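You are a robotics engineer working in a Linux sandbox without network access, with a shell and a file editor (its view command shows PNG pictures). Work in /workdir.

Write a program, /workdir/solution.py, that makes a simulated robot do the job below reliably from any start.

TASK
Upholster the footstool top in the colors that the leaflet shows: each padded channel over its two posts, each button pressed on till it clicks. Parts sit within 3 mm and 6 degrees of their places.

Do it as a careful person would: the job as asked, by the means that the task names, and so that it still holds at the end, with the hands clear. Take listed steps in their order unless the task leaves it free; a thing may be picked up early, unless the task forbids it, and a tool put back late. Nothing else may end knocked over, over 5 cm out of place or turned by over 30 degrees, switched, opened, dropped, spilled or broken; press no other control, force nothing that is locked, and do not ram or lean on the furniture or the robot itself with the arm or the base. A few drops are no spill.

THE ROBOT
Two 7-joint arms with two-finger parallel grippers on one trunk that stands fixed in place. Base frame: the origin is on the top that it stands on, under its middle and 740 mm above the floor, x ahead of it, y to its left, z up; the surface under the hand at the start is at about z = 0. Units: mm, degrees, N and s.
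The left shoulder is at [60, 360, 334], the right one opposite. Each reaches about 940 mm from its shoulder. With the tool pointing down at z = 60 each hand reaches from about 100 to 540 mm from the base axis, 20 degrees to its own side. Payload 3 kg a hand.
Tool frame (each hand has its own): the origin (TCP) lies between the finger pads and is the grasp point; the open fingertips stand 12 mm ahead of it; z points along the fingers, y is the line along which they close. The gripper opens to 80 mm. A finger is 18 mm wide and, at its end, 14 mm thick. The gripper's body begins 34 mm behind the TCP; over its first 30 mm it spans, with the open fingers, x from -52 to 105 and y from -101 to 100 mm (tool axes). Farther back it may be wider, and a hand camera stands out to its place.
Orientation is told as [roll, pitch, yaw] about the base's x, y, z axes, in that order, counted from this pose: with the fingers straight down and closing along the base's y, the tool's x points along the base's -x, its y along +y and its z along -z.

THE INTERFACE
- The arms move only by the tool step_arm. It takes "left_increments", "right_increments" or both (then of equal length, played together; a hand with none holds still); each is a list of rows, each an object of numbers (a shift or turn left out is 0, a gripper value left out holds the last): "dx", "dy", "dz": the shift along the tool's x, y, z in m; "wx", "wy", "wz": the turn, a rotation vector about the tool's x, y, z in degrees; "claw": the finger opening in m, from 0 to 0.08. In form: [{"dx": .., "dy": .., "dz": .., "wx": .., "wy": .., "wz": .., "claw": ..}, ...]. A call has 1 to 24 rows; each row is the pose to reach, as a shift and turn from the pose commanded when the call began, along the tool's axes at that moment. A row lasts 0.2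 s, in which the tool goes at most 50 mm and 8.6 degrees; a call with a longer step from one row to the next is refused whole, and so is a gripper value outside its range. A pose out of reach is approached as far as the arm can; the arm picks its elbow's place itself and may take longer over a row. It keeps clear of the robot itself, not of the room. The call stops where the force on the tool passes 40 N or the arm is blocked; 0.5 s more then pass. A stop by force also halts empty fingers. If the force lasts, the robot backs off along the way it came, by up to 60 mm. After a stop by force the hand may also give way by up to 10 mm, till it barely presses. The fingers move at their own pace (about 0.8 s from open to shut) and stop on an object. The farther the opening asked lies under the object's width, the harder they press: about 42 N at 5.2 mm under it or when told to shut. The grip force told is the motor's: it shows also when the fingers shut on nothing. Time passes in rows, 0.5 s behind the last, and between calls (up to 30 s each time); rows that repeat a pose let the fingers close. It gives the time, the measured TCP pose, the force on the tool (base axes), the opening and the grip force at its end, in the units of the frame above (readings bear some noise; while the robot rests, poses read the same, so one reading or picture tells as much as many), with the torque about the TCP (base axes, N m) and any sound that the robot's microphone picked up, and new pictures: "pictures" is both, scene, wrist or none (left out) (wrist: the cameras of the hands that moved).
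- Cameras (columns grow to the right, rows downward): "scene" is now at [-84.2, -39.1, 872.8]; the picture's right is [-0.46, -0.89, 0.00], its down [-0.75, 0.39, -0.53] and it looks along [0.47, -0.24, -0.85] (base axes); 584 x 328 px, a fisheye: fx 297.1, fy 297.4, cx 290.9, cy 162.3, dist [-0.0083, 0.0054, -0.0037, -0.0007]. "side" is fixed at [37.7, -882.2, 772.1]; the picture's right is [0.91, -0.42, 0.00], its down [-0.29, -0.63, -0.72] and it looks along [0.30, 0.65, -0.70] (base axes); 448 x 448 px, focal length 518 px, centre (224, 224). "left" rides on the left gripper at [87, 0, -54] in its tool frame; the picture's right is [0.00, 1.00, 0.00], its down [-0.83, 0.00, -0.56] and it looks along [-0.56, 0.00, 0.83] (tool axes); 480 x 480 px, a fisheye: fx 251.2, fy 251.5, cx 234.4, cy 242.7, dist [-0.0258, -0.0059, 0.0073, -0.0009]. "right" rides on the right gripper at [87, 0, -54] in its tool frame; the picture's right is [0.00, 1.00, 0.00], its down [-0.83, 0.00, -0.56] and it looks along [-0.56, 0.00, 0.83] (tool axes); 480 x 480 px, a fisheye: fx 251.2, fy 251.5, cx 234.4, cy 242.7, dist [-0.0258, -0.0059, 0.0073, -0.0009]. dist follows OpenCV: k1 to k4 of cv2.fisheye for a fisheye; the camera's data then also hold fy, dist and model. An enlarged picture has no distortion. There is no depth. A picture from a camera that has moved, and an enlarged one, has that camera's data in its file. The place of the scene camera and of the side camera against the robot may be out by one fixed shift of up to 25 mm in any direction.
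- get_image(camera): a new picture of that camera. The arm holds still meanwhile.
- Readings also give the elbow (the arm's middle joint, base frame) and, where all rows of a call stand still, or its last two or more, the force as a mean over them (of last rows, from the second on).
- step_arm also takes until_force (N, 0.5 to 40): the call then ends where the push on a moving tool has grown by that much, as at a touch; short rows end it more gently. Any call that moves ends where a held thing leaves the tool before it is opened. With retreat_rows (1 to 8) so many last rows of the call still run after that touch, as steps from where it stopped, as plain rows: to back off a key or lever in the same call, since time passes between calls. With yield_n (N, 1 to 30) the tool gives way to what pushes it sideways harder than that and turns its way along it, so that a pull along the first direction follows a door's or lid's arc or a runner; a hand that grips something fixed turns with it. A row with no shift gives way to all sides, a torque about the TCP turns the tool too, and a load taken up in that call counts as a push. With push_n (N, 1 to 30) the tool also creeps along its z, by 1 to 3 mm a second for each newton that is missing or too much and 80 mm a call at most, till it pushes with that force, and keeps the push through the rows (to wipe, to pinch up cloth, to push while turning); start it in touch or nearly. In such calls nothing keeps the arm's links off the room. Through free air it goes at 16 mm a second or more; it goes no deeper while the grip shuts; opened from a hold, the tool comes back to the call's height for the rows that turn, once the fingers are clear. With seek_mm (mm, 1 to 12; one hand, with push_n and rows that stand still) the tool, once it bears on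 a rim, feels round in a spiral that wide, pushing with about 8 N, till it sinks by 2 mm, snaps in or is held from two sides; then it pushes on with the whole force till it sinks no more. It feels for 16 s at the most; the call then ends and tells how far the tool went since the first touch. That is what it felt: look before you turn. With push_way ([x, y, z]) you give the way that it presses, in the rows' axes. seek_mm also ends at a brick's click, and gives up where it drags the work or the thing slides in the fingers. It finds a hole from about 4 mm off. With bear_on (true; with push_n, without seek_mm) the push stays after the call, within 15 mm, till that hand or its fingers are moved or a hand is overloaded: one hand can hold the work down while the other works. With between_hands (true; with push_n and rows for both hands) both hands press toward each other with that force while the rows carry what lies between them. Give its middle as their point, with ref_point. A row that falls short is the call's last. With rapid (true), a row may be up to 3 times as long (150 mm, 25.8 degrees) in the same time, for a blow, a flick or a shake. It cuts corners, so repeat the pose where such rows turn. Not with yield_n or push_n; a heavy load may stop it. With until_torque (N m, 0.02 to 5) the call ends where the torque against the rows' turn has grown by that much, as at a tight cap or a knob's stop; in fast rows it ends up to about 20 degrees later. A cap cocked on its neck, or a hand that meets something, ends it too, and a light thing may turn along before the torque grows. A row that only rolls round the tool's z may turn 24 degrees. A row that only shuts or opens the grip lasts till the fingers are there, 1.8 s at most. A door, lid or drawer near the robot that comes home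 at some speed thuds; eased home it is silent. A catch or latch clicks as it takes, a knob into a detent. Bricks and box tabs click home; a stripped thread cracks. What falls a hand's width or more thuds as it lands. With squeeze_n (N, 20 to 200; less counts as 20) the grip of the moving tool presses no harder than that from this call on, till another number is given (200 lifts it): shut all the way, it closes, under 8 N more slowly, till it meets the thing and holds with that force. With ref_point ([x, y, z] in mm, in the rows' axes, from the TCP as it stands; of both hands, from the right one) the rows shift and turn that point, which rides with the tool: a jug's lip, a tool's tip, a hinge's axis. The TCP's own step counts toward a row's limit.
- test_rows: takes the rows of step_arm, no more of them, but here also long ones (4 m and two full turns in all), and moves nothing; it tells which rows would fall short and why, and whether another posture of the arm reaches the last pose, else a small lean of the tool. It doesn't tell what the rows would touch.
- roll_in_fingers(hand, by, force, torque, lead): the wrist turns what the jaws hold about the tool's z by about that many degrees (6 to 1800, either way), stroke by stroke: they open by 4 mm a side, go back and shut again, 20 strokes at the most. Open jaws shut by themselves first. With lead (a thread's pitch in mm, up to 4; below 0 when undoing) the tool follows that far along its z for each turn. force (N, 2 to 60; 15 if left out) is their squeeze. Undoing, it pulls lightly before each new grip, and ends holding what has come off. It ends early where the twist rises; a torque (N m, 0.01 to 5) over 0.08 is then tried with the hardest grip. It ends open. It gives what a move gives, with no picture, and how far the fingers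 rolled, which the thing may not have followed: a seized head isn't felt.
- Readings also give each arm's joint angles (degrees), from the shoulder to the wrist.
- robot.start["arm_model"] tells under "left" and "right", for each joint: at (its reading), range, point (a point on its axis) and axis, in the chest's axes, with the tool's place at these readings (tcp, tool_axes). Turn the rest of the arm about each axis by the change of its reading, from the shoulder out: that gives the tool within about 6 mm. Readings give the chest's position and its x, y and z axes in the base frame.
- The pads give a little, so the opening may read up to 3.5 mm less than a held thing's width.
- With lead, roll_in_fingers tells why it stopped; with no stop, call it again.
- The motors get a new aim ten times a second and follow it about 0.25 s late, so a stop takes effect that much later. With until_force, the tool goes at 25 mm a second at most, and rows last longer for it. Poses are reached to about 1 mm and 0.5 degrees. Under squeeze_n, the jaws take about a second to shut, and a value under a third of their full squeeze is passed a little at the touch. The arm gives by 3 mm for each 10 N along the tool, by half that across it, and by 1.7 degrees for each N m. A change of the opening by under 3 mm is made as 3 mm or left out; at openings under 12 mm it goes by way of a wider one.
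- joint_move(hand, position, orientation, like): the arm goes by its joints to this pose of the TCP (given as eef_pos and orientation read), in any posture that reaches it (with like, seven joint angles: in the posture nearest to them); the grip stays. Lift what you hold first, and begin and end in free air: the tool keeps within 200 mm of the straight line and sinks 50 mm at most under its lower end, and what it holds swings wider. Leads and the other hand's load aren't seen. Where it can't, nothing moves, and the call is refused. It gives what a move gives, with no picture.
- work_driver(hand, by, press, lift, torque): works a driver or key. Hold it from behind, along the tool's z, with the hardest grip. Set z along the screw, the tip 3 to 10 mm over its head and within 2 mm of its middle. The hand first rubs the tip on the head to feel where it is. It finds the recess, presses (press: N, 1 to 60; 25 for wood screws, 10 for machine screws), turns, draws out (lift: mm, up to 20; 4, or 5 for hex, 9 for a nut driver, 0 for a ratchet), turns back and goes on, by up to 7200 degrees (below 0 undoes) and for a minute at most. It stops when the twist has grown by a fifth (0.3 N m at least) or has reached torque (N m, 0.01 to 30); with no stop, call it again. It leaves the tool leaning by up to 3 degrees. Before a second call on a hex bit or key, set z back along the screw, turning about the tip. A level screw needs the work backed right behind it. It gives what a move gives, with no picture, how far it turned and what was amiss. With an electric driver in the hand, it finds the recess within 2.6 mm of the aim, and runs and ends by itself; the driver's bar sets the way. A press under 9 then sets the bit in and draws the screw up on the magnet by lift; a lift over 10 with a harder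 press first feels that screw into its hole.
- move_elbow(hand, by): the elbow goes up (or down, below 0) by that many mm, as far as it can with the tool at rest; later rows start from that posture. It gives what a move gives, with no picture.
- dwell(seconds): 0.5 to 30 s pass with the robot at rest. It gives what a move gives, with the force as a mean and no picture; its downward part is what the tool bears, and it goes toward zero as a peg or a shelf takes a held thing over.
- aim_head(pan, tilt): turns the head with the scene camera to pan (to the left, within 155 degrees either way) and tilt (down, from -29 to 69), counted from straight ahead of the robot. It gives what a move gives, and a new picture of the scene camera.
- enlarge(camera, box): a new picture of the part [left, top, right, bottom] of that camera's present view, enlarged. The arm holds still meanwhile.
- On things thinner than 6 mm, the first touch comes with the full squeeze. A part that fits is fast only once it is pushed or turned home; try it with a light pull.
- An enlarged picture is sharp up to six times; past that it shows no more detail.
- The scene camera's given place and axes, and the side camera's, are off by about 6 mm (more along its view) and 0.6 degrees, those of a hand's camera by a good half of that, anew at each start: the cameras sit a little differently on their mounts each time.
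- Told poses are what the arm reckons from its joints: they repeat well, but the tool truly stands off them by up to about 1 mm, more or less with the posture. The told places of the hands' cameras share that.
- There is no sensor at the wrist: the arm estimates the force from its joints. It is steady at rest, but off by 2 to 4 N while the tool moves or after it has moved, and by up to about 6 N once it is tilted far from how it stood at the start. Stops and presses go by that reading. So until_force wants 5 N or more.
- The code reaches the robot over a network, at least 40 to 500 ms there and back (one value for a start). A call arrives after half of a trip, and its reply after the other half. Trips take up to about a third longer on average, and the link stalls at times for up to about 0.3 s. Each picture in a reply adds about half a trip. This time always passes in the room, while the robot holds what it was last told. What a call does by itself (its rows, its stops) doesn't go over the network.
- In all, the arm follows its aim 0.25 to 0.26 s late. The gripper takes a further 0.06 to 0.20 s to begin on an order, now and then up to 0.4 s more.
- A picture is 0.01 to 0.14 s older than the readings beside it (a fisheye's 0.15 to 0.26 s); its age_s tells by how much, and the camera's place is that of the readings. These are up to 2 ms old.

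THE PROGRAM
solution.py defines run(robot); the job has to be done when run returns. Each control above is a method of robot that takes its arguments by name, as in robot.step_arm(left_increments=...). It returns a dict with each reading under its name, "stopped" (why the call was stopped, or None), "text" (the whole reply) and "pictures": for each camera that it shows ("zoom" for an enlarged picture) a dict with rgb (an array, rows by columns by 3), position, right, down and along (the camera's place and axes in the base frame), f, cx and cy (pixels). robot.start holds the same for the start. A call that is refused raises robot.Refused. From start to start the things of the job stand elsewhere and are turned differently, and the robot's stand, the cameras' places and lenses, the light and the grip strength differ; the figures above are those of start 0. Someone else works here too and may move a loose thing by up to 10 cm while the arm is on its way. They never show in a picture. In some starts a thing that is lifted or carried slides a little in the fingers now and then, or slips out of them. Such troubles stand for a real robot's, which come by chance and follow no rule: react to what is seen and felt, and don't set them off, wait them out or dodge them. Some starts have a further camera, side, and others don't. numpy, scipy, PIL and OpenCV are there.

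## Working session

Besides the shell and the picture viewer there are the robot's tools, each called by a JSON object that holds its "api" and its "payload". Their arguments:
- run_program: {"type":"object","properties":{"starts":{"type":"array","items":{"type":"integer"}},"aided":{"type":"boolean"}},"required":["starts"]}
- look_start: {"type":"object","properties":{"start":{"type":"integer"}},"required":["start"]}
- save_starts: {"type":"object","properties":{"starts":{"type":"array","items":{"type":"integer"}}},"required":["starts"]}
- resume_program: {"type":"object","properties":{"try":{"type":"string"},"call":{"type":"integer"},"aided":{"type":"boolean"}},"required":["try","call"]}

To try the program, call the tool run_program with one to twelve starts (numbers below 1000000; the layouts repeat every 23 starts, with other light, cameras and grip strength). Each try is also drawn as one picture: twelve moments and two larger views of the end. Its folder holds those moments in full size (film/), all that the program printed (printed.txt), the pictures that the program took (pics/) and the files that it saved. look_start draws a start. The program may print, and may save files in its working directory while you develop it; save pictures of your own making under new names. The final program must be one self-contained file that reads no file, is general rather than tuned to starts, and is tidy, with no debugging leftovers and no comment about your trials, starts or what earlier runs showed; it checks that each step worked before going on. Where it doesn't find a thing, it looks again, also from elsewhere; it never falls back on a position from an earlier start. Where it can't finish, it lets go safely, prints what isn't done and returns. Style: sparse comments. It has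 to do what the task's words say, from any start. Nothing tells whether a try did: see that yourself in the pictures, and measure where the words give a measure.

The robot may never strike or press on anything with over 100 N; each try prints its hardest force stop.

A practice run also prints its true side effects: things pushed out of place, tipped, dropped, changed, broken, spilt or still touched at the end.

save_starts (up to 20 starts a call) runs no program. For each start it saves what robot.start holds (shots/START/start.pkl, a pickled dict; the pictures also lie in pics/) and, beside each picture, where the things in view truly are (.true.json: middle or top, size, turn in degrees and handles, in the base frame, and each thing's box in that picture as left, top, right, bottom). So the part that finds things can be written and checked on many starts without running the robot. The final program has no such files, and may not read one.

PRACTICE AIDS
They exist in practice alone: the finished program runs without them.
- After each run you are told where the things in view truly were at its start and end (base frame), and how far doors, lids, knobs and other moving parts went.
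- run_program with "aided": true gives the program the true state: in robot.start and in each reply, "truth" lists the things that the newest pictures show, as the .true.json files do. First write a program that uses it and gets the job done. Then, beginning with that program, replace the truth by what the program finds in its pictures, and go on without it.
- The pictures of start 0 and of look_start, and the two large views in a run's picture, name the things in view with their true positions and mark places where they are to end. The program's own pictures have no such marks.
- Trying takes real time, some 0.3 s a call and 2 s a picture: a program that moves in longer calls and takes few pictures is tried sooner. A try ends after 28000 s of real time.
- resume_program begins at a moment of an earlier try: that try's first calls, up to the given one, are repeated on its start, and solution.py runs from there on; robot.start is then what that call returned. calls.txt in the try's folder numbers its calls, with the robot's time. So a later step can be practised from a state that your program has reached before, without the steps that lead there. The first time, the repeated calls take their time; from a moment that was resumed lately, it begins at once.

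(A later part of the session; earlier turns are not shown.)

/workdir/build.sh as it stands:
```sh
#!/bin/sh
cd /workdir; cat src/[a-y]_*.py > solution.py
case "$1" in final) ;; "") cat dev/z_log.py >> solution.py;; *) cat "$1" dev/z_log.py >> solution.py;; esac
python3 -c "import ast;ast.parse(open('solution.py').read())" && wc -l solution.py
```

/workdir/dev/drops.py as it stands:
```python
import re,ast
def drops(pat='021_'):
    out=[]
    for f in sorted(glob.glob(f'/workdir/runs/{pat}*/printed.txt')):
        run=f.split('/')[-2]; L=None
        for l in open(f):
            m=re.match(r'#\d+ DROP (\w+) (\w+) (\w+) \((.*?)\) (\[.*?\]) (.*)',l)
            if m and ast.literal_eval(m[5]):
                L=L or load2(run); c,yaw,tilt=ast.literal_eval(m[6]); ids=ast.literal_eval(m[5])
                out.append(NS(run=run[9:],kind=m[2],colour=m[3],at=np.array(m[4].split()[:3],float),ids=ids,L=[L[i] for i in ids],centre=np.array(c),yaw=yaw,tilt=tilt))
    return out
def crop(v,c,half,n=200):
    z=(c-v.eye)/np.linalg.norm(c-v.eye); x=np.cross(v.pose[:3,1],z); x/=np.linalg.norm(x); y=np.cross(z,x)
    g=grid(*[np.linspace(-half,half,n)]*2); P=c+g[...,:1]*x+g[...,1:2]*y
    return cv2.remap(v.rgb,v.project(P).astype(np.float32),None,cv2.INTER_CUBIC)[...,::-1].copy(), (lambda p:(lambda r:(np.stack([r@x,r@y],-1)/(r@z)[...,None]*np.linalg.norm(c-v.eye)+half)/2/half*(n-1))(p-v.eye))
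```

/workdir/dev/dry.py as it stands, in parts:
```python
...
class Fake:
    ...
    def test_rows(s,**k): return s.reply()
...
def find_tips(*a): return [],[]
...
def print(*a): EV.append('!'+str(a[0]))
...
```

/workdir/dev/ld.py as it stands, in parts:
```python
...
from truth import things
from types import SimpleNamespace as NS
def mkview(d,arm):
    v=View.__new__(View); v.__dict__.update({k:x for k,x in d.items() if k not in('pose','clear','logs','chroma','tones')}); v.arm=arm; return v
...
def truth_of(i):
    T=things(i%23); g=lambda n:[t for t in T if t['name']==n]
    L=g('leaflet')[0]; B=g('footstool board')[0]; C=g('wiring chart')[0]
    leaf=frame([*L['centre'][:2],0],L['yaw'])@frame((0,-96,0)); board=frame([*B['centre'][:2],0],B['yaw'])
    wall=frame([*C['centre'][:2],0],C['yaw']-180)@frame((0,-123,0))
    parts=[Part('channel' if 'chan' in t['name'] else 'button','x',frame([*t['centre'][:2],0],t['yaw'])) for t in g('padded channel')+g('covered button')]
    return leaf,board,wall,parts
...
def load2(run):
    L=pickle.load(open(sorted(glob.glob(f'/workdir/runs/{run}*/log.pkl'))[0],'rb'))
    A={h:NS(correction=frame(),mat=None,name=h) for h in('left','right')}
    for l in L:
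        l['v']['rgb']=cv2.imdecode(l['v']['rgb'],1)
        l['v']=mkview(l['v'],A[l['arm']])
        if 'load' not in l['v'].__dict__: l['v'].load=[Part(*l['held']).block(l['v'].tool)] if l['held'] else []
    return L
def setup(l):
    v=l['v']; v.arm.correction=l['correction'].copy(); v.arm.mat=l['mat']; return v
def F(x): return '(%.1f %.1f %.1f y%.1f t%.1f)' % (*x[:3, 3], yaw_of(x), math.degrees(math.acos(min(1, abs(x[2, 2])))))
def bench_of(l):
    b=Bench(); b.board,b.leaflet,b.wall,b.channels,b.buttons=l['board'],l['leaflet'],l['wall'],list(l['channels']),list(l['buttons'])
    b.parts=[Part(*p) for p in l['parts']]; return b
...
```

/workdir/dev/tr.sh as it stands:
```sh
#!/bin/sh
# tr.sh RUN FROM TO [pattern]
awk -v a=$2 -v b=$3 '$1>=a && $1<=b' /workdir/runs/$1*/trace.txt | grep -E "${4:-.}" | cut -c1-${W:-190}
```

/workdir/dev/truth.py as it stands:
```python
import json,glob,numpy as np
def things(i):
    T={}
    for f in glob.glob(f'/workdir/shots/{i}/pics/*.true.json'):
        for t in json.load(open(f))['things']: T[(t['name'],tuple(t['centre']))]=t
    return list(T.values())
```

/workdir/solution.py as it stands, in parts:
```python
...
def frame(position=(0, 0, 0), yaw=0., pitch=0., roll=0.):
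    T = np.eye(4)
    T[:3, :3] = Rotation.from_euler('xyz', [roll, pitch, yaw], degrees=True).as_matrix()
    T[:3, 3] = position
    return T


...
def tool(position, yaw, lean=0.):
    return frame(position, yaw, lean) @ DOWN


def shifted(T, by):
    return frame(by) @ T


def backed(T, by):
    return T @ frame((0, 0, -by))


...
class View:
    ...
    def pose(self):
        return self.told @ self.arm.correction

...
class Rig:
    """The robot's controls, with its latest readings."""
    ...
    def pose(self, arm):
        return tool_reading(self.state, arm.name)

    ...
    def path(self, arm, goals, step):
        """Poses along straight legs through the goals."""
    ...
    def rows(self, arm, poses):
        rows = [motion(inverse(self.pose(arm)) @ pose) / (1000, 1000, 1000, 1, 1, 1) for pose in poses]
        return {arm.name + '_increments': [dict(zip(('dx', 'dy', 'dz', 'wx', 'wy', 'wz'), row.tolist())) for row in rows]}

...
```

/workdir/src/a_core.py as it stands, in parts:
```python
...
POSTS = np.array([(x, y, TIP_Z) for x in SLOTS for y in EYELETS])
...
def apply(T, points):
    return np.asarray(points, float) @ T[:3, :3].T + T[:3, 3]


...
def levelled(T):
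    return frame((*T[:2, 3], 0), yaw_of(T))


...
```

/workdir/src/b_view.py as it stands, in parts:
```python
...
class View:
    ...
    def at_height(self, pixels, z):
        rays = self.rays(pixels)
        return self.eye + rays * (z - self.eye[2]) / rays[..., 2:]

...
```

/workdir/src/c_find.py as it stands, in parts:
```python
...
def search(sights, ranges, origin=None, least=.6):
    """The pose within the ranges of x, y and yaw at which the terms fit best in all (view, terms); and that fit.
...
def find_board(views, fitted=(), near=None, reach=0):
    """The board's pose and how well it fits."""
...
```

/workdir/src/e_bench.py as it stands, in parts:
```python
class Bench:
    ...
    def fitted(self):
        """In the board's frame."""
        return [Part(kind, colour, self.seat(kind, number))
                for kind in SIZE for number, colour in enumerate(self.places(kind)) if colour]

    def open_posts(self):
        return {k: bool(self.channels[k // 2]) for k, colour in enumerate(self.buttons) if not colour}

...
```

```bash
cd /workdir; export OMP_NUM_THREADS=1 OPENBLAS_NUM_THREADS=1; python3 - <<'E'
exec(open('/workdir/dev/ld.py').read())
n=0
for f in sorted(glob.glob('runs/0[12]*/trace.txt')):
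    s=int(re.search(r'start(\d+)',f)[1]); B=truth_of(s)[1]
    P=[(int(m[1]),float(m[2]),float(m[3]),float(m[4])) for l in open(f) if (m:=re.match(r'\s*(\d+) .*track -> True\((\S+) (\S+) \S+ y(\S+)',l))]
    if P:
        n+=1
        if np.hypot(P[-1][1]-B[0,3],P[-1][2]-B[1,3])>10: print(f,F(B),P[0],P[-1])
print(n)
E
./build.sh
```

```text
runs/020_start101/trace.txt (345.0 -153.0 0.0 y-94.0 t0.0) (68, 344.4, -153.3, -94.0) (1080, 278.6, 3.2, -67.7)
runs/028_start136/trace.txt (357.0 -96.0 0.0 y-46.0 t0.0) (71, 368.6, -136.1, -45.4) (671, 366.2, -134.4, -45.6)
runs/028_start144/trace.txt (290.0 -4.0 0.0 y-44.0 t0.0) (67, 232.3, -43.1, -44.6) (594, 231.1, -43.5, -44.2)
26
2388 solution.py
```

{"api": "run_program", "payload": {"starts": [217,218,230,215], "aided": true}}

```text
start 217: the program ran to its end; ended at 1013 s after 553 calls; force stops 0; side effects: none; picture: runs/033_start217/film.png
truly, at the start (base frame, mm): footstool board middle [221.0, -160.0, 25.0], turned -133.0 degrees; padded channel middle [207.0, 52.0, 16.0], turned -48.0 degrees; padded channel middle [133.0, 136.0, 16.0], turned -41.0 degrees; padded channel middle [577.0, -349.0, 16.0], turned 51.0 degrees; padded channel middle [383.0, -223.0, 16.0], turned -46.0 degrees; covered button middle [187.0, 316.0, 7.0], turned 91.0 degrees; covered button middle [49.0, 203.0, 7.0], turned -127.0 degrees; covered button middle [290.0, 253.0, 7.0], turned 121.0 degrees; covered button middle [320.0, 21.0, 7.0], turned 151.0 degrees; covered button middle [436.0, -86.0, 7.0], turned 164.0 degrees; covered button middle [675.0, -206.0, 7.0], turned -81.0 degrees; covered button middle [746.0, -274.0, 7.0], turned 93.0 degrees; covered button middle [390.0, -487.0, 7.0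], turned 61.0 degrees; leaflet middle [510.0, 86.0, 133.0], turned -45.0 degrees; wiring chart middle [680.0, 256.0, 195.0], turned 135.0 degrees
truly, at the end (base frame, mm): footstool board middle [221.0, -160.0, 25.0], turned -133.0 degrees; padded channel middle [279.0, -97.0, 30.0], turned -133.0 degrees; padded channel middle [241.0, -138.0, 30.0], turned -133.0 degrees; padded channel middle [202.0, -179.0, 30.0], turned 47.0 degrees; padded channel middle [164.0, -221.0, 30.0], turned 47.0 degrees; covered button middle [309.0, -125.0, 50.0], turned 120.0 degrees; covered button middle [248.0, -68.0, 50.0], turned -7.0 degrees; covered button middle [271.0, -167.0, 50.0], turned -122.0 degrees; covered button middle [209.0, -109.0, 50.0], turned 135.0 degrees; covered button middle [232.0, -208.0, 50.0], turned 143.0 degrees; covered button middle [171.0, -151.0, 50.0], turned -164.0 degrees; covered button middle [132.0, -192.0, 50.0], turned 78.0 degrees; covered button middle [194.0, -249.0, 50.0], turned 98.0 degrees
#233 the hand does not get down to the cream button
#547 The footstool top is upholstered.
views 104 cpu 111 MB 355

start 218: the program ran to its end; ended at 847 s after 553 calls; force stops 0; side effects: none; picture: runs/033_start218/film.png
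truly, at the start (base frame, mm): footstool board middle [236.0, -164.0, 25.0], turned 46.0 degrees; padded channel middle [234.0, 55.0, 16.0], turned -49.0 degrees; padded channel middle [168.0, 102.0, 16.0], turned -44.0 degrees; padded channel middle [530.0, -243.0, 16.0], turned -53.0 degrees; padded channel middle [393.0, -218.0, 16.0], turned -42.0 degrees; covered button middle [10.0, 203.0, 7.0], turned 162.0 degrees; covered button middle [76.0, -83.0, 7.0], turned -21.0 degrees; covered button middle [370.0, 261.0, 7.0], turned -68.0 degrees; covered button middle [102.0, 179.0, 7.0], turned -106.0 degrees; covered button middle [526.0, -352.0, 7.0], turned -69.0 degrees; covered button middle [596.0, -282.0, 7.0], turned 169.0 degrees; covered button middle [651.0, -309.0, 7.0], turned 97.0 degrees; covered button middle [601.0, -393.0, 7.0], turned -143.0 degrees; leaflet middle [535.0, 63.0, 133.0], turned -46.0 degrees; wiring chart middle [680.0, 256.0, 195.0], turned 135.0 degrees
truly, at the end (base frame, mm): footstool board middle [236.0, -166.0, 25.0], turned 45.0 degrees; padded channel middle [177.0, -228.0, 30.0], turned 46.0 degrees; padded channel middle [217.0, -187.0, 30.0], turned -135.0 degrees; padded channel middle [255.0, -147.0, 30.0], turned -135.0 degrees; padded channel middle [295.0, -106.0, 30.0], turned 46.0 degrees; covered button middle [147.0, -198.0, 50.0], turned -6.0 degrees; covered button middle [207.0, -257.0, 50.0], turned 14.0 degrees; covered button middle [186.0, -158.0, 50.0], turned 20.0 degrees; covered button middle [246.0, -216.0, 50.0], turned 120.0 degrees; covered button middle [226.0, -117.0, 50.0], turned -35.0 degrees; covered button middle [286.0, -176.0, 50.0], turned -41.0 degrees; covered button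 middle [266.0, -77.0, 50.0], turned 152.0 degrees; covered button middle [326.0, -136.0, 50.0], turned -97.0 degrees
#67 the teal channel is not where it was
#336 the orange button does not go on
#545 The footstool top is upholstered.
views 111 cpu 109 MB 363

start 230: the program ran to its end; ended at 1067 s after 507 calls; force stops 1, the hardest at 40 N; side effects: none; picture: runs/033_start230/film.png
truly, at the start (base frame, mm): footstool board middle [299.0, -185.0, 25.0], turned -2.0 degrees; padded channel middle [296.0, 76.0, 16.0], turned -79.0 degrees; padded channel middle [556.0, 184.0, 16.0], turned -60.0 degrees; padded channel middle [316.0, -472.0, 16.0], turned -108.0 degrees; padded channel middle [335.0, -364.0, 16.0], turned -87.0 degrees; covered button middle [243.0, 172.0, 7.0], turned -81.0 degrees; covered button middle [132.0, 184.0, 7.0], turned -68.0 degrees; covered button middle [206.0, -8.0, 7.0], turned 95.0 degrees; covered button middle [419.0, -12.0, 7.0], turned -166.0 degrees; covered button middle [287.0, -575.0, 7.0], turned 114.0 degrees; covered button middle [169.0, -335.0, 7.0], turned 79.0 degrees; covered button middle [474.0, -587.0, 7.0], turned 21.0 degrees; covered button middle [460.0, -437.0, 7.0], turned 103.0 degrees; leaflet middle [562.0, -173.0, 133.0], turned -89.0 degrees; wiring chart middle [811.0, -150.0, 195.0], turned 90.0 degrees
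truly, at the end (base frame, mm): footstool board middle [299.0, -186.0, 25.0], turned -1.0 degrees; padded channel middle [213.0, -184.0, 30.0], turned 178.0 degrees; padded channel middle [269.0, -186.0, 30.0], turned 178.0 degrees; padded channel middle [327.0, -188.0, 30.0], turned -2.0 degrees; padded channel middle [382.0, -188.0, 30.0], turned -1.0 degrees; covered button middle [212.0, -226.0, 50.0], turned -161.0 degrees; covered button middle [215.0, -142.0, 50.0], turned 69.0 degrees; covered button middle [269.0, -228.0, 50.0], turned 96.0 degrees; covered button middle [271.0, -144.0, 50.0], turned 173.0 degrees; covered button middle [325.0, -229.0, 50.0], turned -95.0 degrees; covered button middle [169.0, -335.0, 7.0], turned 79.0 degrees; covered button middle [384.0, -147.0, 50.0], turned 86.0 degrees; covered button middle [382.0, -231.0, 50.0], turned 137.0 degrees
#319 the left arm would fall short
#326 no hand gets at the teal button
#333 the left arm would fall short
#342 no hand gets at the teal button
#348 the left arm would fall short
#354 no hand gets at the teal button
#415 the left arm would fall short
#420 no hand gets at the teal button
#426 the left arm would fall short
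#433 no hand gets at the teal button
#440 the left arm would fall short
#449 no hand gets at the teal button
#456 the left arm would fall short
#469 no hand gets at the teal button
#478 the left arm would fall short
#485 no hand gets at the teal button
#492 the left arm would fall short
#497 no hand gets at the teal button
#500 Not done: button 6
views 84 cpu 298 MB 342

start 215: the program ran to its end; ended at 2303 s after 1253 calls; force stops 0; side effects: none; picture: runs/033_start215/film.png
truly, at the start (base frame, mm): footstool board middle [254.0, -208.0, 25.0], turned -130.0 degrees; padded channel middle [99.0, -74.0, 16.0], turned 128.0 degrees; padded channel middle [147.0, 135.0, 16.0], turned -46.0 degrees; padded channel middle [462.0, -420.0, 16.0], turned -119.0 degrees; padded channel middle [440.0, -249.0, 16.0], turned -45.0 degrees; covered button middle [260.0, 307.0, 7.0], turned -58.0 degrees; covered button middle [23.0, 183.0, 7.0], turned -179.0 degrees; covered button middle [96.0, 179.0, 7.0], turned -92.0 degrees; covered button middle [373.0, -67.0, 7.0], turned 134.0 degrees; covered button middle [561.0, -283.0, 7.0], turned -52.0 degrees; covered button middle [642.0, -222.0, 7.0], turned -115.0 degrees; covered button middle [656.0, -412.0, 7.0], turned -104.0 degrees; covered button middle [678.0, -350.0, 7.0], turned -15.0 degrees; leaflet middle [490.0, 33.0, 133.0], turned -42.0 degrees; wiring chart middle [644.0, 220.0, 195.0], turned 135.0 degrees
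truly, at the end (base frame, mm): footstool board middle [254.0, -208.0, 25.0], turned -130.0 degrees; padded channel middle [308.0, -141.0, 30.0], turned 50.0 degrees; padded channel middle [273.0, -185.0, 30.0], turned 50.0 degrees; padded channel middle [236.0, -229.0, 30.0], turned 50.0 degrees; padded channel middle [390.0, -361.0, 16.0], turned -59.0 degrees; covered button middle [260.0, 307.0, 7.0], turned -58.0 degrees; covered button middle [23.0, 183.0, 7.0], turned -179.0 degrees; covered button middle [96.0, 179.0, 7.0], turned -92.0 degrees; covered button middle [373.0, -67.0, 7.0], turned 134.0 degrees; covered button middle [562.0, -285.0, 7.0], turned -52.0 degrees; covered button middle [642.0, -222.0, 7.0], turned -115.0 degrees; covered button middle [656.0, -412.0, 7.0], turned -104.0 degrees; covered button middle [678.0, -350.0, 7.0], turned -15.0 degrees
#91 the teal channel slipped out of the fingers
#148 the cream channel slipped out of the fingers
#212 the grey channel slipped out of the fingers
solution.py:1352: UserWarning: Gimbal lock detected. Setting third angle to zero since it is not possible to uniquely determine all angles.
  return halvings > 0 and all(self.follow(arm, end, halvings - 1) for end in ((now + q) / 2, q))
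#324 the posts are not where they were
#385 the posts are not where they were
#450 the posts are not where they were
#517 the posts are not where they were
#582 the posts are not where they were
#643 the posts are not where they were
#647 the orange channel slipped out of the fingers
#688 the posts are not where they were
#754 the posts are not where they were
#816 the posts are not where they were
#882 the posts are not where they were
#934 the posts are not where they were
#1001 the posts are not where they were
#1051 the posts are not where they were
#1117 the posts are not where they were
#1120 the orange channel slipped out of the fingers
#1175 the posts are not where they were
#1240 the posts are not where they were
#1253 Not done: channel 4, button 1, button 2, button 3, button 4, button 5, button 6, button 7, button 8
views 270 cpu 332 MB 509
```

```bash
cd /workdir; dev/tr.sh 033_start215 255 330 | cut -c1-230 | grep -v POSTURE; echo; grep -n "plan_nudge\|enter left" runs/033_start230/trace.txt | grep -A1 plan_nudge | grep plan_nudge | cut -c1-220
```

```text
 255  452.8   view 59 (375.2 -372.7 193.3 y-156.8 t0.5)
 259  459.9   view 60 (305.1 -373.7 179.6 y-9.4 t9.0)
 268  477.8   view 61 (363.2 -516.3 188.8 y144.9 t6.9)
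 268  477.8  find_fallen [v59 v60 v61] channel grey [330.0, -450.0, 42.0] 160 -> (318.4 -460.6 17.4 y150.1 t3.7) up1.00 0.74
 268  477.8  survey [318.4, -460.6, 17.4] 70 190
 271  485.0   view 62 (380.9 -546.2 134.6 y24.0 t6.7)
 274  490.7   view 63 (380.2 -516.3 138.2 y-86.7 t3.4)
 277  496.4   view 64 (320.6 -464.0 152.4 y1.7 t19.6)
 277  496.4  find_fallen [v62 v63 v64] channel grey [318.4, -460.6, 17.4] 40 -> (317.2 -459.5 16.3 y150.3 t1.0) up1.00 0.77
 277  496.4 examine -> Truegrey channel(317.5 -459.5 0.3 y150.3 t1.0)1.00 up1.00 err [-0.8, 0.5, 0.3] true tilt 0
 277  496.4 lay_channel 2
 277  496.4  pick right grey channel(317.5 -459.5 0.0 y150.3 t0.0)2.00 grip0/0/0 way1.2(317.5 -459.5 31.0 y60.3 t0.0)[0.0, 0.0, 50.0][24.0, 14.0, -53.0, 149.0, -153.0, -25.0, 67.0]
 278  501.1   enter right way1.2(317.5 -459.5 31.0 y60.3 t0.0)[0.0, 0.0, 50.0][24.0, 14.0, -53.0, 149.0, -153.0, -25.0, 67.0]
 282  504.5    view 65 (316.8 -459.7 105.8 y60.1 t0.2)
 282  504.5   sight -> grey channel(317.5 -459.7 0.0 y150.4 t0.0)2.50
 284  508.4    view 66 (318.0 -459.5 55.9 y60.6 t0.5)
 284  508.4   sight -> grey channel(317.9 -459.3 0.0 y150.3 t0.0)2.50
 287  513.1   view 67 (318.5 -459.2 31.7 y60.1 t0.4)
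 287  513.1   check_load -> grey channel(0.3 -0.3 31.8 y89.7 t0.0)1.00
 288  515.7  thread right (28.2 0.0 14.0 y-0.0 t0.0)
 288  515.7   enter right way1.3(236.1 -228.5 45.6 y139.9 t0.0)[0.0, 0.0, 50.0][125.0, 8.0, -95.0, 158.0, -160.0, -24.0, 51.0]
 292  520.5   view 68 (235.9 -228.8 120.7 y139.8 t0.1)
 292  520.5   check_load -> grey channel(0.4 -0.4 31.8 y89.8 t0.1)1.00
 292  520.5   track -> True(253.3 -207.4 -0.1 y-129.7 t0.0)
 294  523.4   view 69 (235.0 -229.6 89.4 y140.3 t0.2)
 294  523.4   check_load -> grey channel(0.4 -0.4 31.8 y89.8 t0.2)1.00
 294  523.4   track -> True(253.4 -207.1 -0.1 y-129.6 t0.0)
 296  528.7       ! step_arm stopped in row 13 (right hand): the force on the tool changed by as mu None [234.8, -228.5, 58.3] [0.0, -0.0, -1.0]
 296  528.7   lower -> (235.3 -228.4 26.5 y50.0 t0.0)
 297  529.7   release -> grey channel(235.3 -228.4 26.5 y50.0 t0.0)1.00
 299  531.2  view 70 (235.0 -229.3 115.2 y140.2 t0.1)
 299  531.2  track -> True(253.0 -207.5 -0.1 y-129.7 t0.0)
 299  531.2 lay_channel 3
 299  531.2  pick left orange channel(439.5 -248.1 0.0 y134.5 t0.0)1.42 grip0/60/0 way0.2(482.3 -206.0 31.0 y44.5 t0.0)[0.0, 0.0, 50.0][53.0, 43.0, 0.0, 88.0, 0.0, 48.0, 98.0]
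 300  536.1   enter left way0.2(482.3 -206.0 31.0 y44.5 t0.0)[0.0, 0.0, 50.0][53.0, 43.0, 0.0, 88.0, 0.0, 48.0, 98.0]
 311  556.8    view 71 (482.1 -206.0 105.8 y44.5 t0.2)
 311  556.8   sight -> orange channel(439.9 -248.4 0.0 y134.9 t0.0)2.50
 313  559.8    view 72 (482.4 -205.8 56.1 y45.0 t0.3)
 313  559.8   sight -> orange channel(439.9 -248.4 0.0 y134.9 t0.0)2.50
 316  564.8   view 73 (482.6 -206.7 31.1 y44.6 t0.4)
 316  564.8   check_load -> orange channel(59.7 -0.2 31.4 y90.0 t0.0)1.00
 317  567.3  thread left (84.8 0.0 14.0 y-0.0 t0.0)
 317  567.3   enter left way1.3(244.9 -310.6 45.3 y-39.7 t0.0)[35.4, 35.4, 50.0][55.0, 38.0, 18.0, 98.0, -16.0, 46.0, 40.0]
 322  573.2   view 74 (280.4 -275.6 119.9 y-39.4 t0.0)
 322  573.2   check_load -> orange channel(59.6 -0.4 31.3 y90.1 t0.2)1.00
 322  573.2   track -> True(254.6 -206.8 0.1 y-129.7 t0.0)
 324  576.4   view 75 (246.0 -309.1 89.4 y-39.9 t0.1)
 324  576.4   check_load -> orange channel(59.6 -0.4 31.3 y90.1 t0.2)1.00
 324  576.4   track -> False(254.6 -206.8 0.1 y-129.7 t0.0)
 324  576.4 PRINT the posts are not where they were
 325  578.7 set_down left
 325  578.7  enter left way1.0(389.4 -338.1 31.6 y60.1 t0.0)[0.0, 0.0, 50.0][90.0, 65.0, -45.0, 61.0, 43.0, 69.0, 108.0]

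230: 308  499.8   plan_nudge -> [left way6.4(185.7 -355.5 18.9 y-155.3 t31.0)[0.0, 0.0, 50.0][40.0, 59.0, 44.0, 87.0, -7.0, 42.0, -84.0] 80 [18.8, -40.9, 0.0]]
236: 319  535.9   plan_nudge -> None
242: 326  560.8   plan_nudge -> [left way6.4(185.7 -355.5 18.9 y-155.3 t31.0)[0.0, 0.0, 50.0][39.0, 59.0, 44.0, 87.0, -8.0, 42.0, -84.0] 80 [18.8, -40.9, 0.0]]
248: 333  585.2   plan_nudge -> None
254: 342  616.2   plan_nudge -> [left way6.6(185.7 -355.5 18.9 y-155.3 t31.0)[0.0, 0.0, 50.0][32.0, 67.0, 55.0, 87.0, -26.0, 45.0, -74.0] 80 [18.8, -40.9, 0.0]]
260: 348  637.3   plan_nudge -> None
311: 406  732.0   plan_nudge -> [left way6.1(185.7 -355.5 18.9 y-155.3 t31.0)[0.0, 0.0, 50.0][41.0, 57.0, 41.0, 88.0, -4.0, 42.0, -86.0] 80 [18.8, -40.9, 0.0]]
317: 415  763.4   plan_nudge -> None
323: 420  781.5   plan_nudge -> [left way7.6(186.4 -353.9 18.9 y-155.9 t31.0)[0.0, 0.0, 50.0][29.0, 72.0, 61.0, 86.0, -35.0, 48.0, -70.0] 80 [18.3, -41.1, 0.0]]
328: 426  801.5   plan_nudge -> None
336: 433  828.2   plan_nudge -> [left way7.4(186.4 -353.9 18.9 y-155.9 t31.0)[0.0, 0.0, 50.0][32.0, 67.0, 55.0, 87.0, -26.0, 46.0, -75.0] 80 [18.3, -41.1, 0.0]]
343: 440  854.9   plan_nudge -> None
351: 449  884.8   plan_nudge -> [left way7.1(186.4 -353.9 18.9 y-155.9 t31.0)[0.0, 0.0, 50.0][43.0, 56.0, 38.0, 88.0, 0.0, 43.0, -89.0] 80 [18.3, -41.1, 0.0]]
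357: 456  908.2   plan_nudge -> None
363: 469  954.9   plan_nudge -> [left way7.1(186.4 -353.9 18.9 y-155.9 t31.0)[0.0, 0.0, 50.0][43.0, 56.0, 38.0, 88.0, 0.0, 43.0, -89.0] 80 [18.3, -41.1, 0.0]]
369: 478  987.3   plan_nudge -> None
376: 485 1011.5   plan_nudge -> [left way7.4(186.4 -353.9 18.9 y-155.9 t31.0)[0.0, 0.0, 50.0][32.0, 67.0, 55.0, 87.0, -25.0, 46.0, -75.0] 80 [18.3, -41.1, 0.0]]
381: 492 1037.3   plan_nudge -> None
```

```bash
cd /workdir; export OMP_NUM_THREADS=1 OPENBLAS_NUM_THREADS=1; cat dev/u1.py; python3 dev/u1.py 2 033_start215 74 75; cat > dev/w4.py <<'E'
exec(open('/workdir/dev/off.py').read())
L=load2('033_start215')
for n in [l_ for l_,l in enumerate(L) if l['tag'].endswith('thread') and l['held'] and l['held'][1]=='orange'][:8]:
    l=L[n]; v=setup(l); b=bench_of(l); B=levelled(b.board)
    f,m=find_tips(v,B,b.open_posts(),6)
    print(n,F(v.tool),[(k,np.round((v.at_height(p,50)-apply(B,POSTS[k]))[:2],1).tolist()) for _,k,p in f],m,find_board([v],b.fitted(),B,3)[1])
E
python3 dev/w4.py
```

```text
exec(open('/workdir/dev/ld.py').read())
ims=[];C={}
for a in sys.argv[2:]:
    if '_' in a: run=a; L=C[run]=C.get(run) or load2(run)
    else: ims.append(label(bgr(L[int(a)]['v']),run[9:]+':'+a))
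sheet(ims,int(sys.argv[1]))
74 (280.4 -275.6 119.9 y-39.4 t0.0) [(1, [1.8, 0.8])] [] 0.7269099055310164
75 (246.0 -309.1 89.4 y-39.9 t0.1) [(3, [0.5, 0.0]), (4, [-0.0, -0.5]), (5, [-0.2, -0.5])] [] 0.4760183414875737
87 (281.9 -274.8 120.4 y-39.3 t0.3) [(1, [0.8, 0.5])] [] 0.7273854986954945
88 (247.3 -308.8 88.5 y-39.3 t0.5) [(3, [0.3, 0.0]), (4, [-0.3, -0.5]), (5, [-0.2, -0.5])] [] 0.48074305044277865
100 (283.1 -274.8 121.0 y-39.7 t0.2) [(1, [0.5, 0.8])] [] 0.7192164423423025
101 (247.3 -310.0 89.4 y-39.2 t0.2) [(3, [0.5, -0.5]), (4, [-0.3, -0.7]), (5, [-0.2, -1.0])] [] 0.4811712497768777
113 (282.5 -274.0 120.0 y-39.7 t0.1) [(1, [0.3, 0.0])] [] 0.7136108948621525
114 (247.5 -309.7 89.5 y-39.7 t0.6) [(3, [1.0, 0.3]), (4, [-0.3, -0.2]), (5, [-0.2, -0.5])] [] 0.4780817479527437
```

View /workdir/v/a.png

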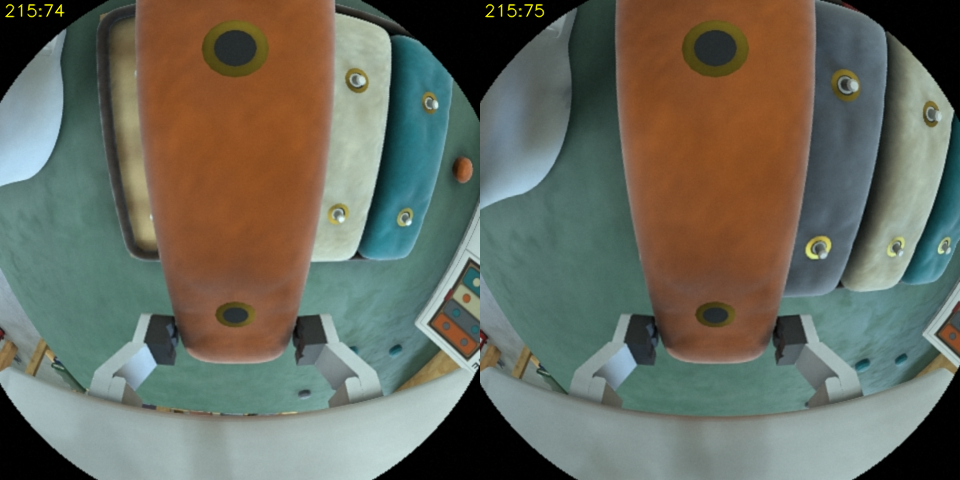

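```bash
cd /workdir; export OMP_NUM_THREADS=1 OPENBLAS_NUM_THREADS=1; sed -n 228,238p runs/033_start230/trace.txt | cut -c1-200; sed -n 314,321p runs/033_start230/calls.txt; cat > dev/w4.py <<'E'
exec(open('/workdir/dev/off.py').read())
for run in sys.argv[1:]:
  L=load2(run); first=[];later=[];alias=[]
  for n,l in enumerate(L[:130]):
    if l['tag'].endswith('thread'):
        v=setup(l); b=bench_of(l); B=levelled(b.board); s=find_board([v],b.fitted(),B,3)[1]
        if L[n-1]['tag'].endswith('thread'): later.append(s)
        else: first.append(s); alias.append(max(find_board([v],b.fitted(),B@frame(d),3)[1] for d in((56.5,0,0),(-56.5,0,0),(0,84,0),(0,-84,0))))
  print(run,'first',np.sort(first)[:4].round(2),'later',np.sort(later)[:4].round(2),'alias',np.sort(alias)[::-1][:5].round(2),flush=True)
E
python3 dev/w4.py 033_start215 033_start217 029_start137 029_start139 > /tmp/a.txt & python3 dev/w4.py 033_start218 033_start230 029_start140 029_start141; wait; cat /tmp/a.txt
cat > dev/x_reach.py <<'E'


def run(robot):
    rig = Rig(robot); arm = rig.arms[0]
    print(np.round(rig.pose(arm)[:3, 3], 1))
    def ask(goal):
        near = backed(goal, 25)
        t = robot.test_rows(**rig.rows(arm, rig.path(arm, [near, goal], 25.)[:24]))['text']
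        return t
    base = tool((185.7, -355.5, 18.9), -155.3, 31)
    if (base[:3, 2] @ (1, 0, 0)) > 0: base = tool((185.7, -355.5, 18.9), -155.3, -31)
    print(base.round(2))
    print(ask(base))
    out = np.array([.907, .42, 0]); along = np.array([.42, -.907, 0])
    for name, T in [('out%d' % d, shifted(base, d * out)) for d in (-3, 1, 2, 3, 4)] + [('along%d' % d, shifted(base, d * along)) for d in (5, 10, 20, 45)] + [
            ('z%d' % d, shifted(base, (0, 0, d))) for d in (-1.5, 3)] + [('yaw%d' % d, frame(base[:3, 3], d) @ frame(-base[:3, 3]) @ base) for d in (-8, -4, 4)]:
        print(name, ask(T)[:230].replace('\n', ' '))
E
cat src/[a-y]_*.py dev/x_reach.py > solution.py
```

```text
 308  499.8 fit_button 5
 308  499.8  nudge teal button(170.9 -335.3 0.0 y88.7 t0.0)0.63
 308  499.8   plan_nudge -> [left way6.4(185.7 -355.5 18.9 y-155.3 t31.0)[0.0, 0.0, 50.0][40.0, 59.0, 44.0, 87.0, -7.0, 42.0, -84.0] 80 [18.8, -40.9, 0.0]]
 309  514.1   enter left way6.4(185.7 -355.5 18.9 y-155.3 t31.0)[0.0, 0.0, 50.0][40.0, 59.0, 44.0, 87.0, -7.0, 42.0, -84.0]
 312  520.2       POSTURE [-21.0, -1.0, -49.0, 122.0, -81.0, 30.0, -56.0] [-51.0, -1.0, -19.0, 122.0, -80.0, 30.0, -56.0]
 319  535.9 PRINT the left arm would fall short
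 319  535.9 fit_button 5
 319  535.9  nudge teal button(170.9 -335.3 0.0 y88.7 t0.0)0.63
 319  535.9   plan_nudge -> None
 319  535.9   scout
 326  560.8    view 65 (322.0 -679.8 245.3 y107.4 t3.4)
314 525.6 s joint_move
315 529.0 s joint_move
316 532.0 s joint_move
317 534.7 s joint_move
318 535.9 s dwell
319 536.0 s test_rows
320 548.8 s joint_move
321 551.2 s joint_move
033_start218 first [0.68 0.76 0.76 0.79] later [0.69 0.7  0.7  0.75] alias [0.63 0.6  0.6  0.59 0.59]
033_start230 first [0.75 0.79 0.84 0.84] later [0.8  0.83 0.83 0.84] alias [0.65 0.64 0.63 0.61 0.6 ]
029_start140 first [0.73 0.76 0.79 0.81] later [0.71 0.72 0.79 0.8 ] alias [0.64 0.62 0.61 0.6  0.6 ]
029_start141 first [0.72 0.74 0.77 0.78] later [0.77 0.78 0.79 0.81] alias [0.69 0.68 0.61 0.61 0.58]
033_start215 first [0.71 0.71 0.72 0.73] later [0.48 0.48 0.48 0.48] alias [0.75 0.61 0.57 0.53 0.52]
033_start217 first [0.79 0.8  0.8  0.8 ] later [0.73 0.74 0.74 0.74] alias [0.65 0.6  0.6  0.53 0.52]
029_start137 first [0.66 0.7  0.75 0.8 ] later [0.73 0.74 0.75 0.76] alias [0.68 0.67 0.65 0.65 0.64]
029_start139 first [0.75 0.79 0.8  0.82] later [0.71 0.73 0.73 0.76] alias [0.62 0.62 0.62 0.6  0.59]
```

{"api": "resume_program", "payload": {"try": "033_start230", "call": 318, "aided": true}}

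```text
start 230: the program crashed; ended at 536 s after 0 calls; force stops 0; side effects: none; picture: runs/034_start230/film.png
truly, at the start (base frame, mm): footstool board middle [299.0, -185.0, 25.0], turned -2.0 degrees; padded channel middle [296.0, 76.0, 16.0], turned -79.0 degrees; padded channel middle [556.0, 184.0, 16.0], turned -60.0 degrees; padded channel middle [316.0, -472.0, 16.0], turned -108.0 degrees; padded channel middle [335.0, -364.0, 16.0], turned -87.0 degrees; covered button middle [243.0, 172.0, 7.0], turned -81.0 degrees; covered button middle [132.0, 184.0, 7.0], turned -68.0 degrees; covered button middle [206.0, -8.0, 7.0], turned 95.0 degrees; covered button middle [419.0, -12.0, 7.0], turned -166.0 degrees; covered button middle [287.0, -575.0, 7.0], turned 114.0 degrees; covered button middle [169.0, -335.0, 7.0], turned 79.0 degrees; covered button middle [474.0, -587.0, 7.0], turned 21.0 degrees; covered button middle [460.0, -437.0, 7.0], turned 103.0 degrees; leaflet middle [562.0, -173.0, 133.0], turned -89.0 degrees; wiring chart middle [811.0, -150.0, 195.0], turned 90.0 degrees
truly, at the end (base frame, mm): footstool board middle [299.0, -185.0, 25.0], turned -2.0 degrees; padded channel middle [213.0, -183.0, 30.0], turned 178.0 degrees; padded channel middle [270.0, -185.0, 30.0], turned 178.0 degrees; padded channel middle [326.0, -187.0, 30.0], turned -2.0 degrees; padded channel middle [383.0, -187.0, 30.0], turned -2.0 degrees; covered button middle [213.0, -225.0, 50.0], turned -159.0 degrees; covered button middle [215.0, -141.0, 50.0], turned 71.0 degrees; covered button middle [269.0, -227.0, 50.0], turned 95.0 degrees; covered button middle [271.0, -143.0, 50.0], turned 170.0 degrees; covered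 button middle [325.0, -229.0, 50.0], turned -95.0 degrees; covered button middle [169.0, -335.0, 7.0], turned 79.0 degrees; covered button middle [474.0, -587.0, 7.0], turned 21.0 degrees; covered button middle [460.0, -437.0, 7.0], turned 103.0 degrees; leaflet middle [562.0, -173.0, 133.0], turned -89.0 degrees
Traceback (most recent call last):
  File "solution.py", line 2263, in run
    rig = Rig(robot); arm = rig.arms[0]
  File "solution.py", line 1281, in __init__
    self.arms = [Arm(name, robot.start) for name in ('left', 'right')]
                 ~~~^^^^^^^^^^^^^^^^^^^
  File "solution.py", line 209, in __init__
    self.picture = start['pictures'][name]
                   ~~~~~~~~~~~~~~~~~^^^^^^
KeyError: 'left'
```

```bash
cd /workdir; cat dev/resume.py | head -20; python3 - <<'E'
s=open('/workdir/dev/x_reach.py').read()
s=s.replace("rig = Rig(robot); arm = rig.arms[0]","from types import SimpleNamespace as NS\n    rig = Rig.__new__(Rig); rig.robot, rig.state, rig.arms = robot, dict(robot.start), []; arm = NS(name='left')")
open('/workdir/dev/x_reach.py','w').write(s)
E
cat src/[a-y]_*.py dev/x_reach.py > solution.py
```

```text
"""resume.py RUN CALL [extra.py]: builds solution.py to go on from the snapshot at that call"""
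import sys,pickle,glob,zlib,base64,subprocess
S=pickle.load(open(glob.glob(f'/workdir/runs/{sys.argv[1]}*/snaps.pkl')[0],'rb')); n=int(sys.argv[2])
if n not in S: print(sorted(S)); sys.exit()
open('/workdir/v/snap.py','w').write('\n_CALL = %d\n_SNAP = %r\n'%(n,base64.b64encode(zlib.compress(S[n])).decode())+(open(sys.argv[3]).read() if len(sys.argv)>3 else ''))
subprocess.run(['/workdir/build.sh','v/snap.py'])
```

{"api": "resume_program", "payload": {"try": "033_start230", "call": 318, "aided": true}}

```text
start 230: the program ran to its end; ended at 538 s after 15 calls; force stops 0; side effects: none; picture: runs/035_start230/film.png
truly, at the start (base frame, mm): footstool board middle [299.0, -185.0, 25.0], turned -2.0 degrees; padded channel middle [296.0, 76.0, 16.0], turned -79.0 degrees; padded channel middle [556.0, 184.0, 16.0], turned -60.0 degrees; padded channel middle [316.0, -472.0, 16.0], turned -108.0 degrees; padded channel middle [335.0, -364.0, 16.0], turned -87.0 degrees; covered button middle [243.0, 172.0, 7.0], turned -81.0 degrees; covered button middle [132.0, 184.0, 7.0], turned -68.0 degrees; covered button middle [206.0, -8.0, 7.0], turned 95.0 degrees; covered button middle [419.0, -12.0, 7.0], turned -166.0 degrees; covered button middle [287.0, -575.0, 7.0], turned 114.0 degrees; covered button middle [169.0, -335.0, 7.0], turned 79.0 degrees; covered button middle [474.0, -587.0, 7.0], turned 21.0 degrees; covered button middle [460.0, -437.0, 7.0], turned 103.0 degrees; leaflet middle [562.0, -173.0, 133.0], turned -89.0 degrees; wiring chart middle [811.0, -150.0, 195.0], turned 90.0 degrees
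truly, at the end (base frame, mm): footstool board middle [299.0, -185.0, 25.0], turned -2.0 degrees; padded channel middle [213.0, -183.0, 30.0], turned 178.0 degrees; padded channel middle [270.0, -185.0, 30.0], turned 178.0 degrees; padded channel middle [326.0, -187.0, 30.0], turned -2.0 degrees; padded channel middle [383.0, -187.0, 30.0], turned -2.0 degrees; covered button middle [213.0, -225.0, 50.0], turned -159.0 degrees; covered button middle [215.0, -141.0, 50.0], turned 71.0 degrees; covered button middle [269.0, -227.0, 50.0], turned 95.0 degrees; covered button middle [271.0, -143.0, 50.0], turned 170.0 degrees; covered button middle [325.0, -229.0, 50.0], turned -95.0 degrees; covered button middle [169.0, -335.0, 7.0], turned 79.0 degrees; covered button middle [474.0, -587.0, 7.0], turned 21.0 degrees; covered button middle [460.0, -437.0, 7.0], turned 103.0 degrees; leaflet middle [562.0, -173.0, 133.0], turned -89.0 degrees
[ 197.1 -350.3   90.8]
[[ 7.800e-01  4.200e-01 -4.700e-01  1.857e+02]
 [ 3.600e-01 -9.100e-01 -2.200e-01 -3.555e+02]
 [-5.200e-01  0.000e+00 -8.600e-01  1.890e+01]
 [ 0.000e+00  0.000e+00  0.000e+00  1.000e+00]]
left hand would fall short: row 4 (row 4: the arm would meet the robot's body; short by 4.0 mm and 0.0 degrees; no clear posture reaches the last pose from here; it does with the tool turned by [-13.0, 6.0, 5.0] degrees about the base axes)
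out-3 left hand would fall short: row 4 (row 4: the arm would meet the robot's body; short by 10.0 mm and 0.0 degrees; no clear posture reaches the last pose from here; it does with the tool turned by [-13.0, 6.0, 5.0] degrees about the
out1 every row is in reach
out2 every row is in reach
out3 every row is in reach
out4 every row is in reach
along5 every row is in reach
along10 every row is in reach
along20 every row is in reach
along45 every row is in reach
z-1 left hand would fall short: row 4 (row 4: the arm would meet the robot's body; short by 4.0 mm and 0.0 degrees; no clear posture reaches the last pose from here; it does with the tool turned by [-13.0, 6.0, 5.0] degrees about the 
z3 left hand would fall short: row 3 (row 3: the arm would meet the robot's body; short by 4.0 mm and 0.0 degrees; no clear posture reaches the last pose from here; it does with the tool turned by [-13.0, 6.0, 5.0] degrees about the 
yaw-8 every row is in reach
yaw-4 left hand would fall short: row 4 (row 4: the arm would meet the robot's body; short by 3.0 mm and 0.0 degrees; no clear posture reaches the last pose from here; it does with the tool turned by [-12.0, 7.0, 5.0] degrees about the 
yaw4 left hand would fall short: row 4 (row 4: the arm would meet the robot's body; short by 5.0 mm and 0.0 degrees; no clear posture reaches the last pose from here; it does with the tool turned by [-13.0, 5.0, 5.0] degrees about the
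```

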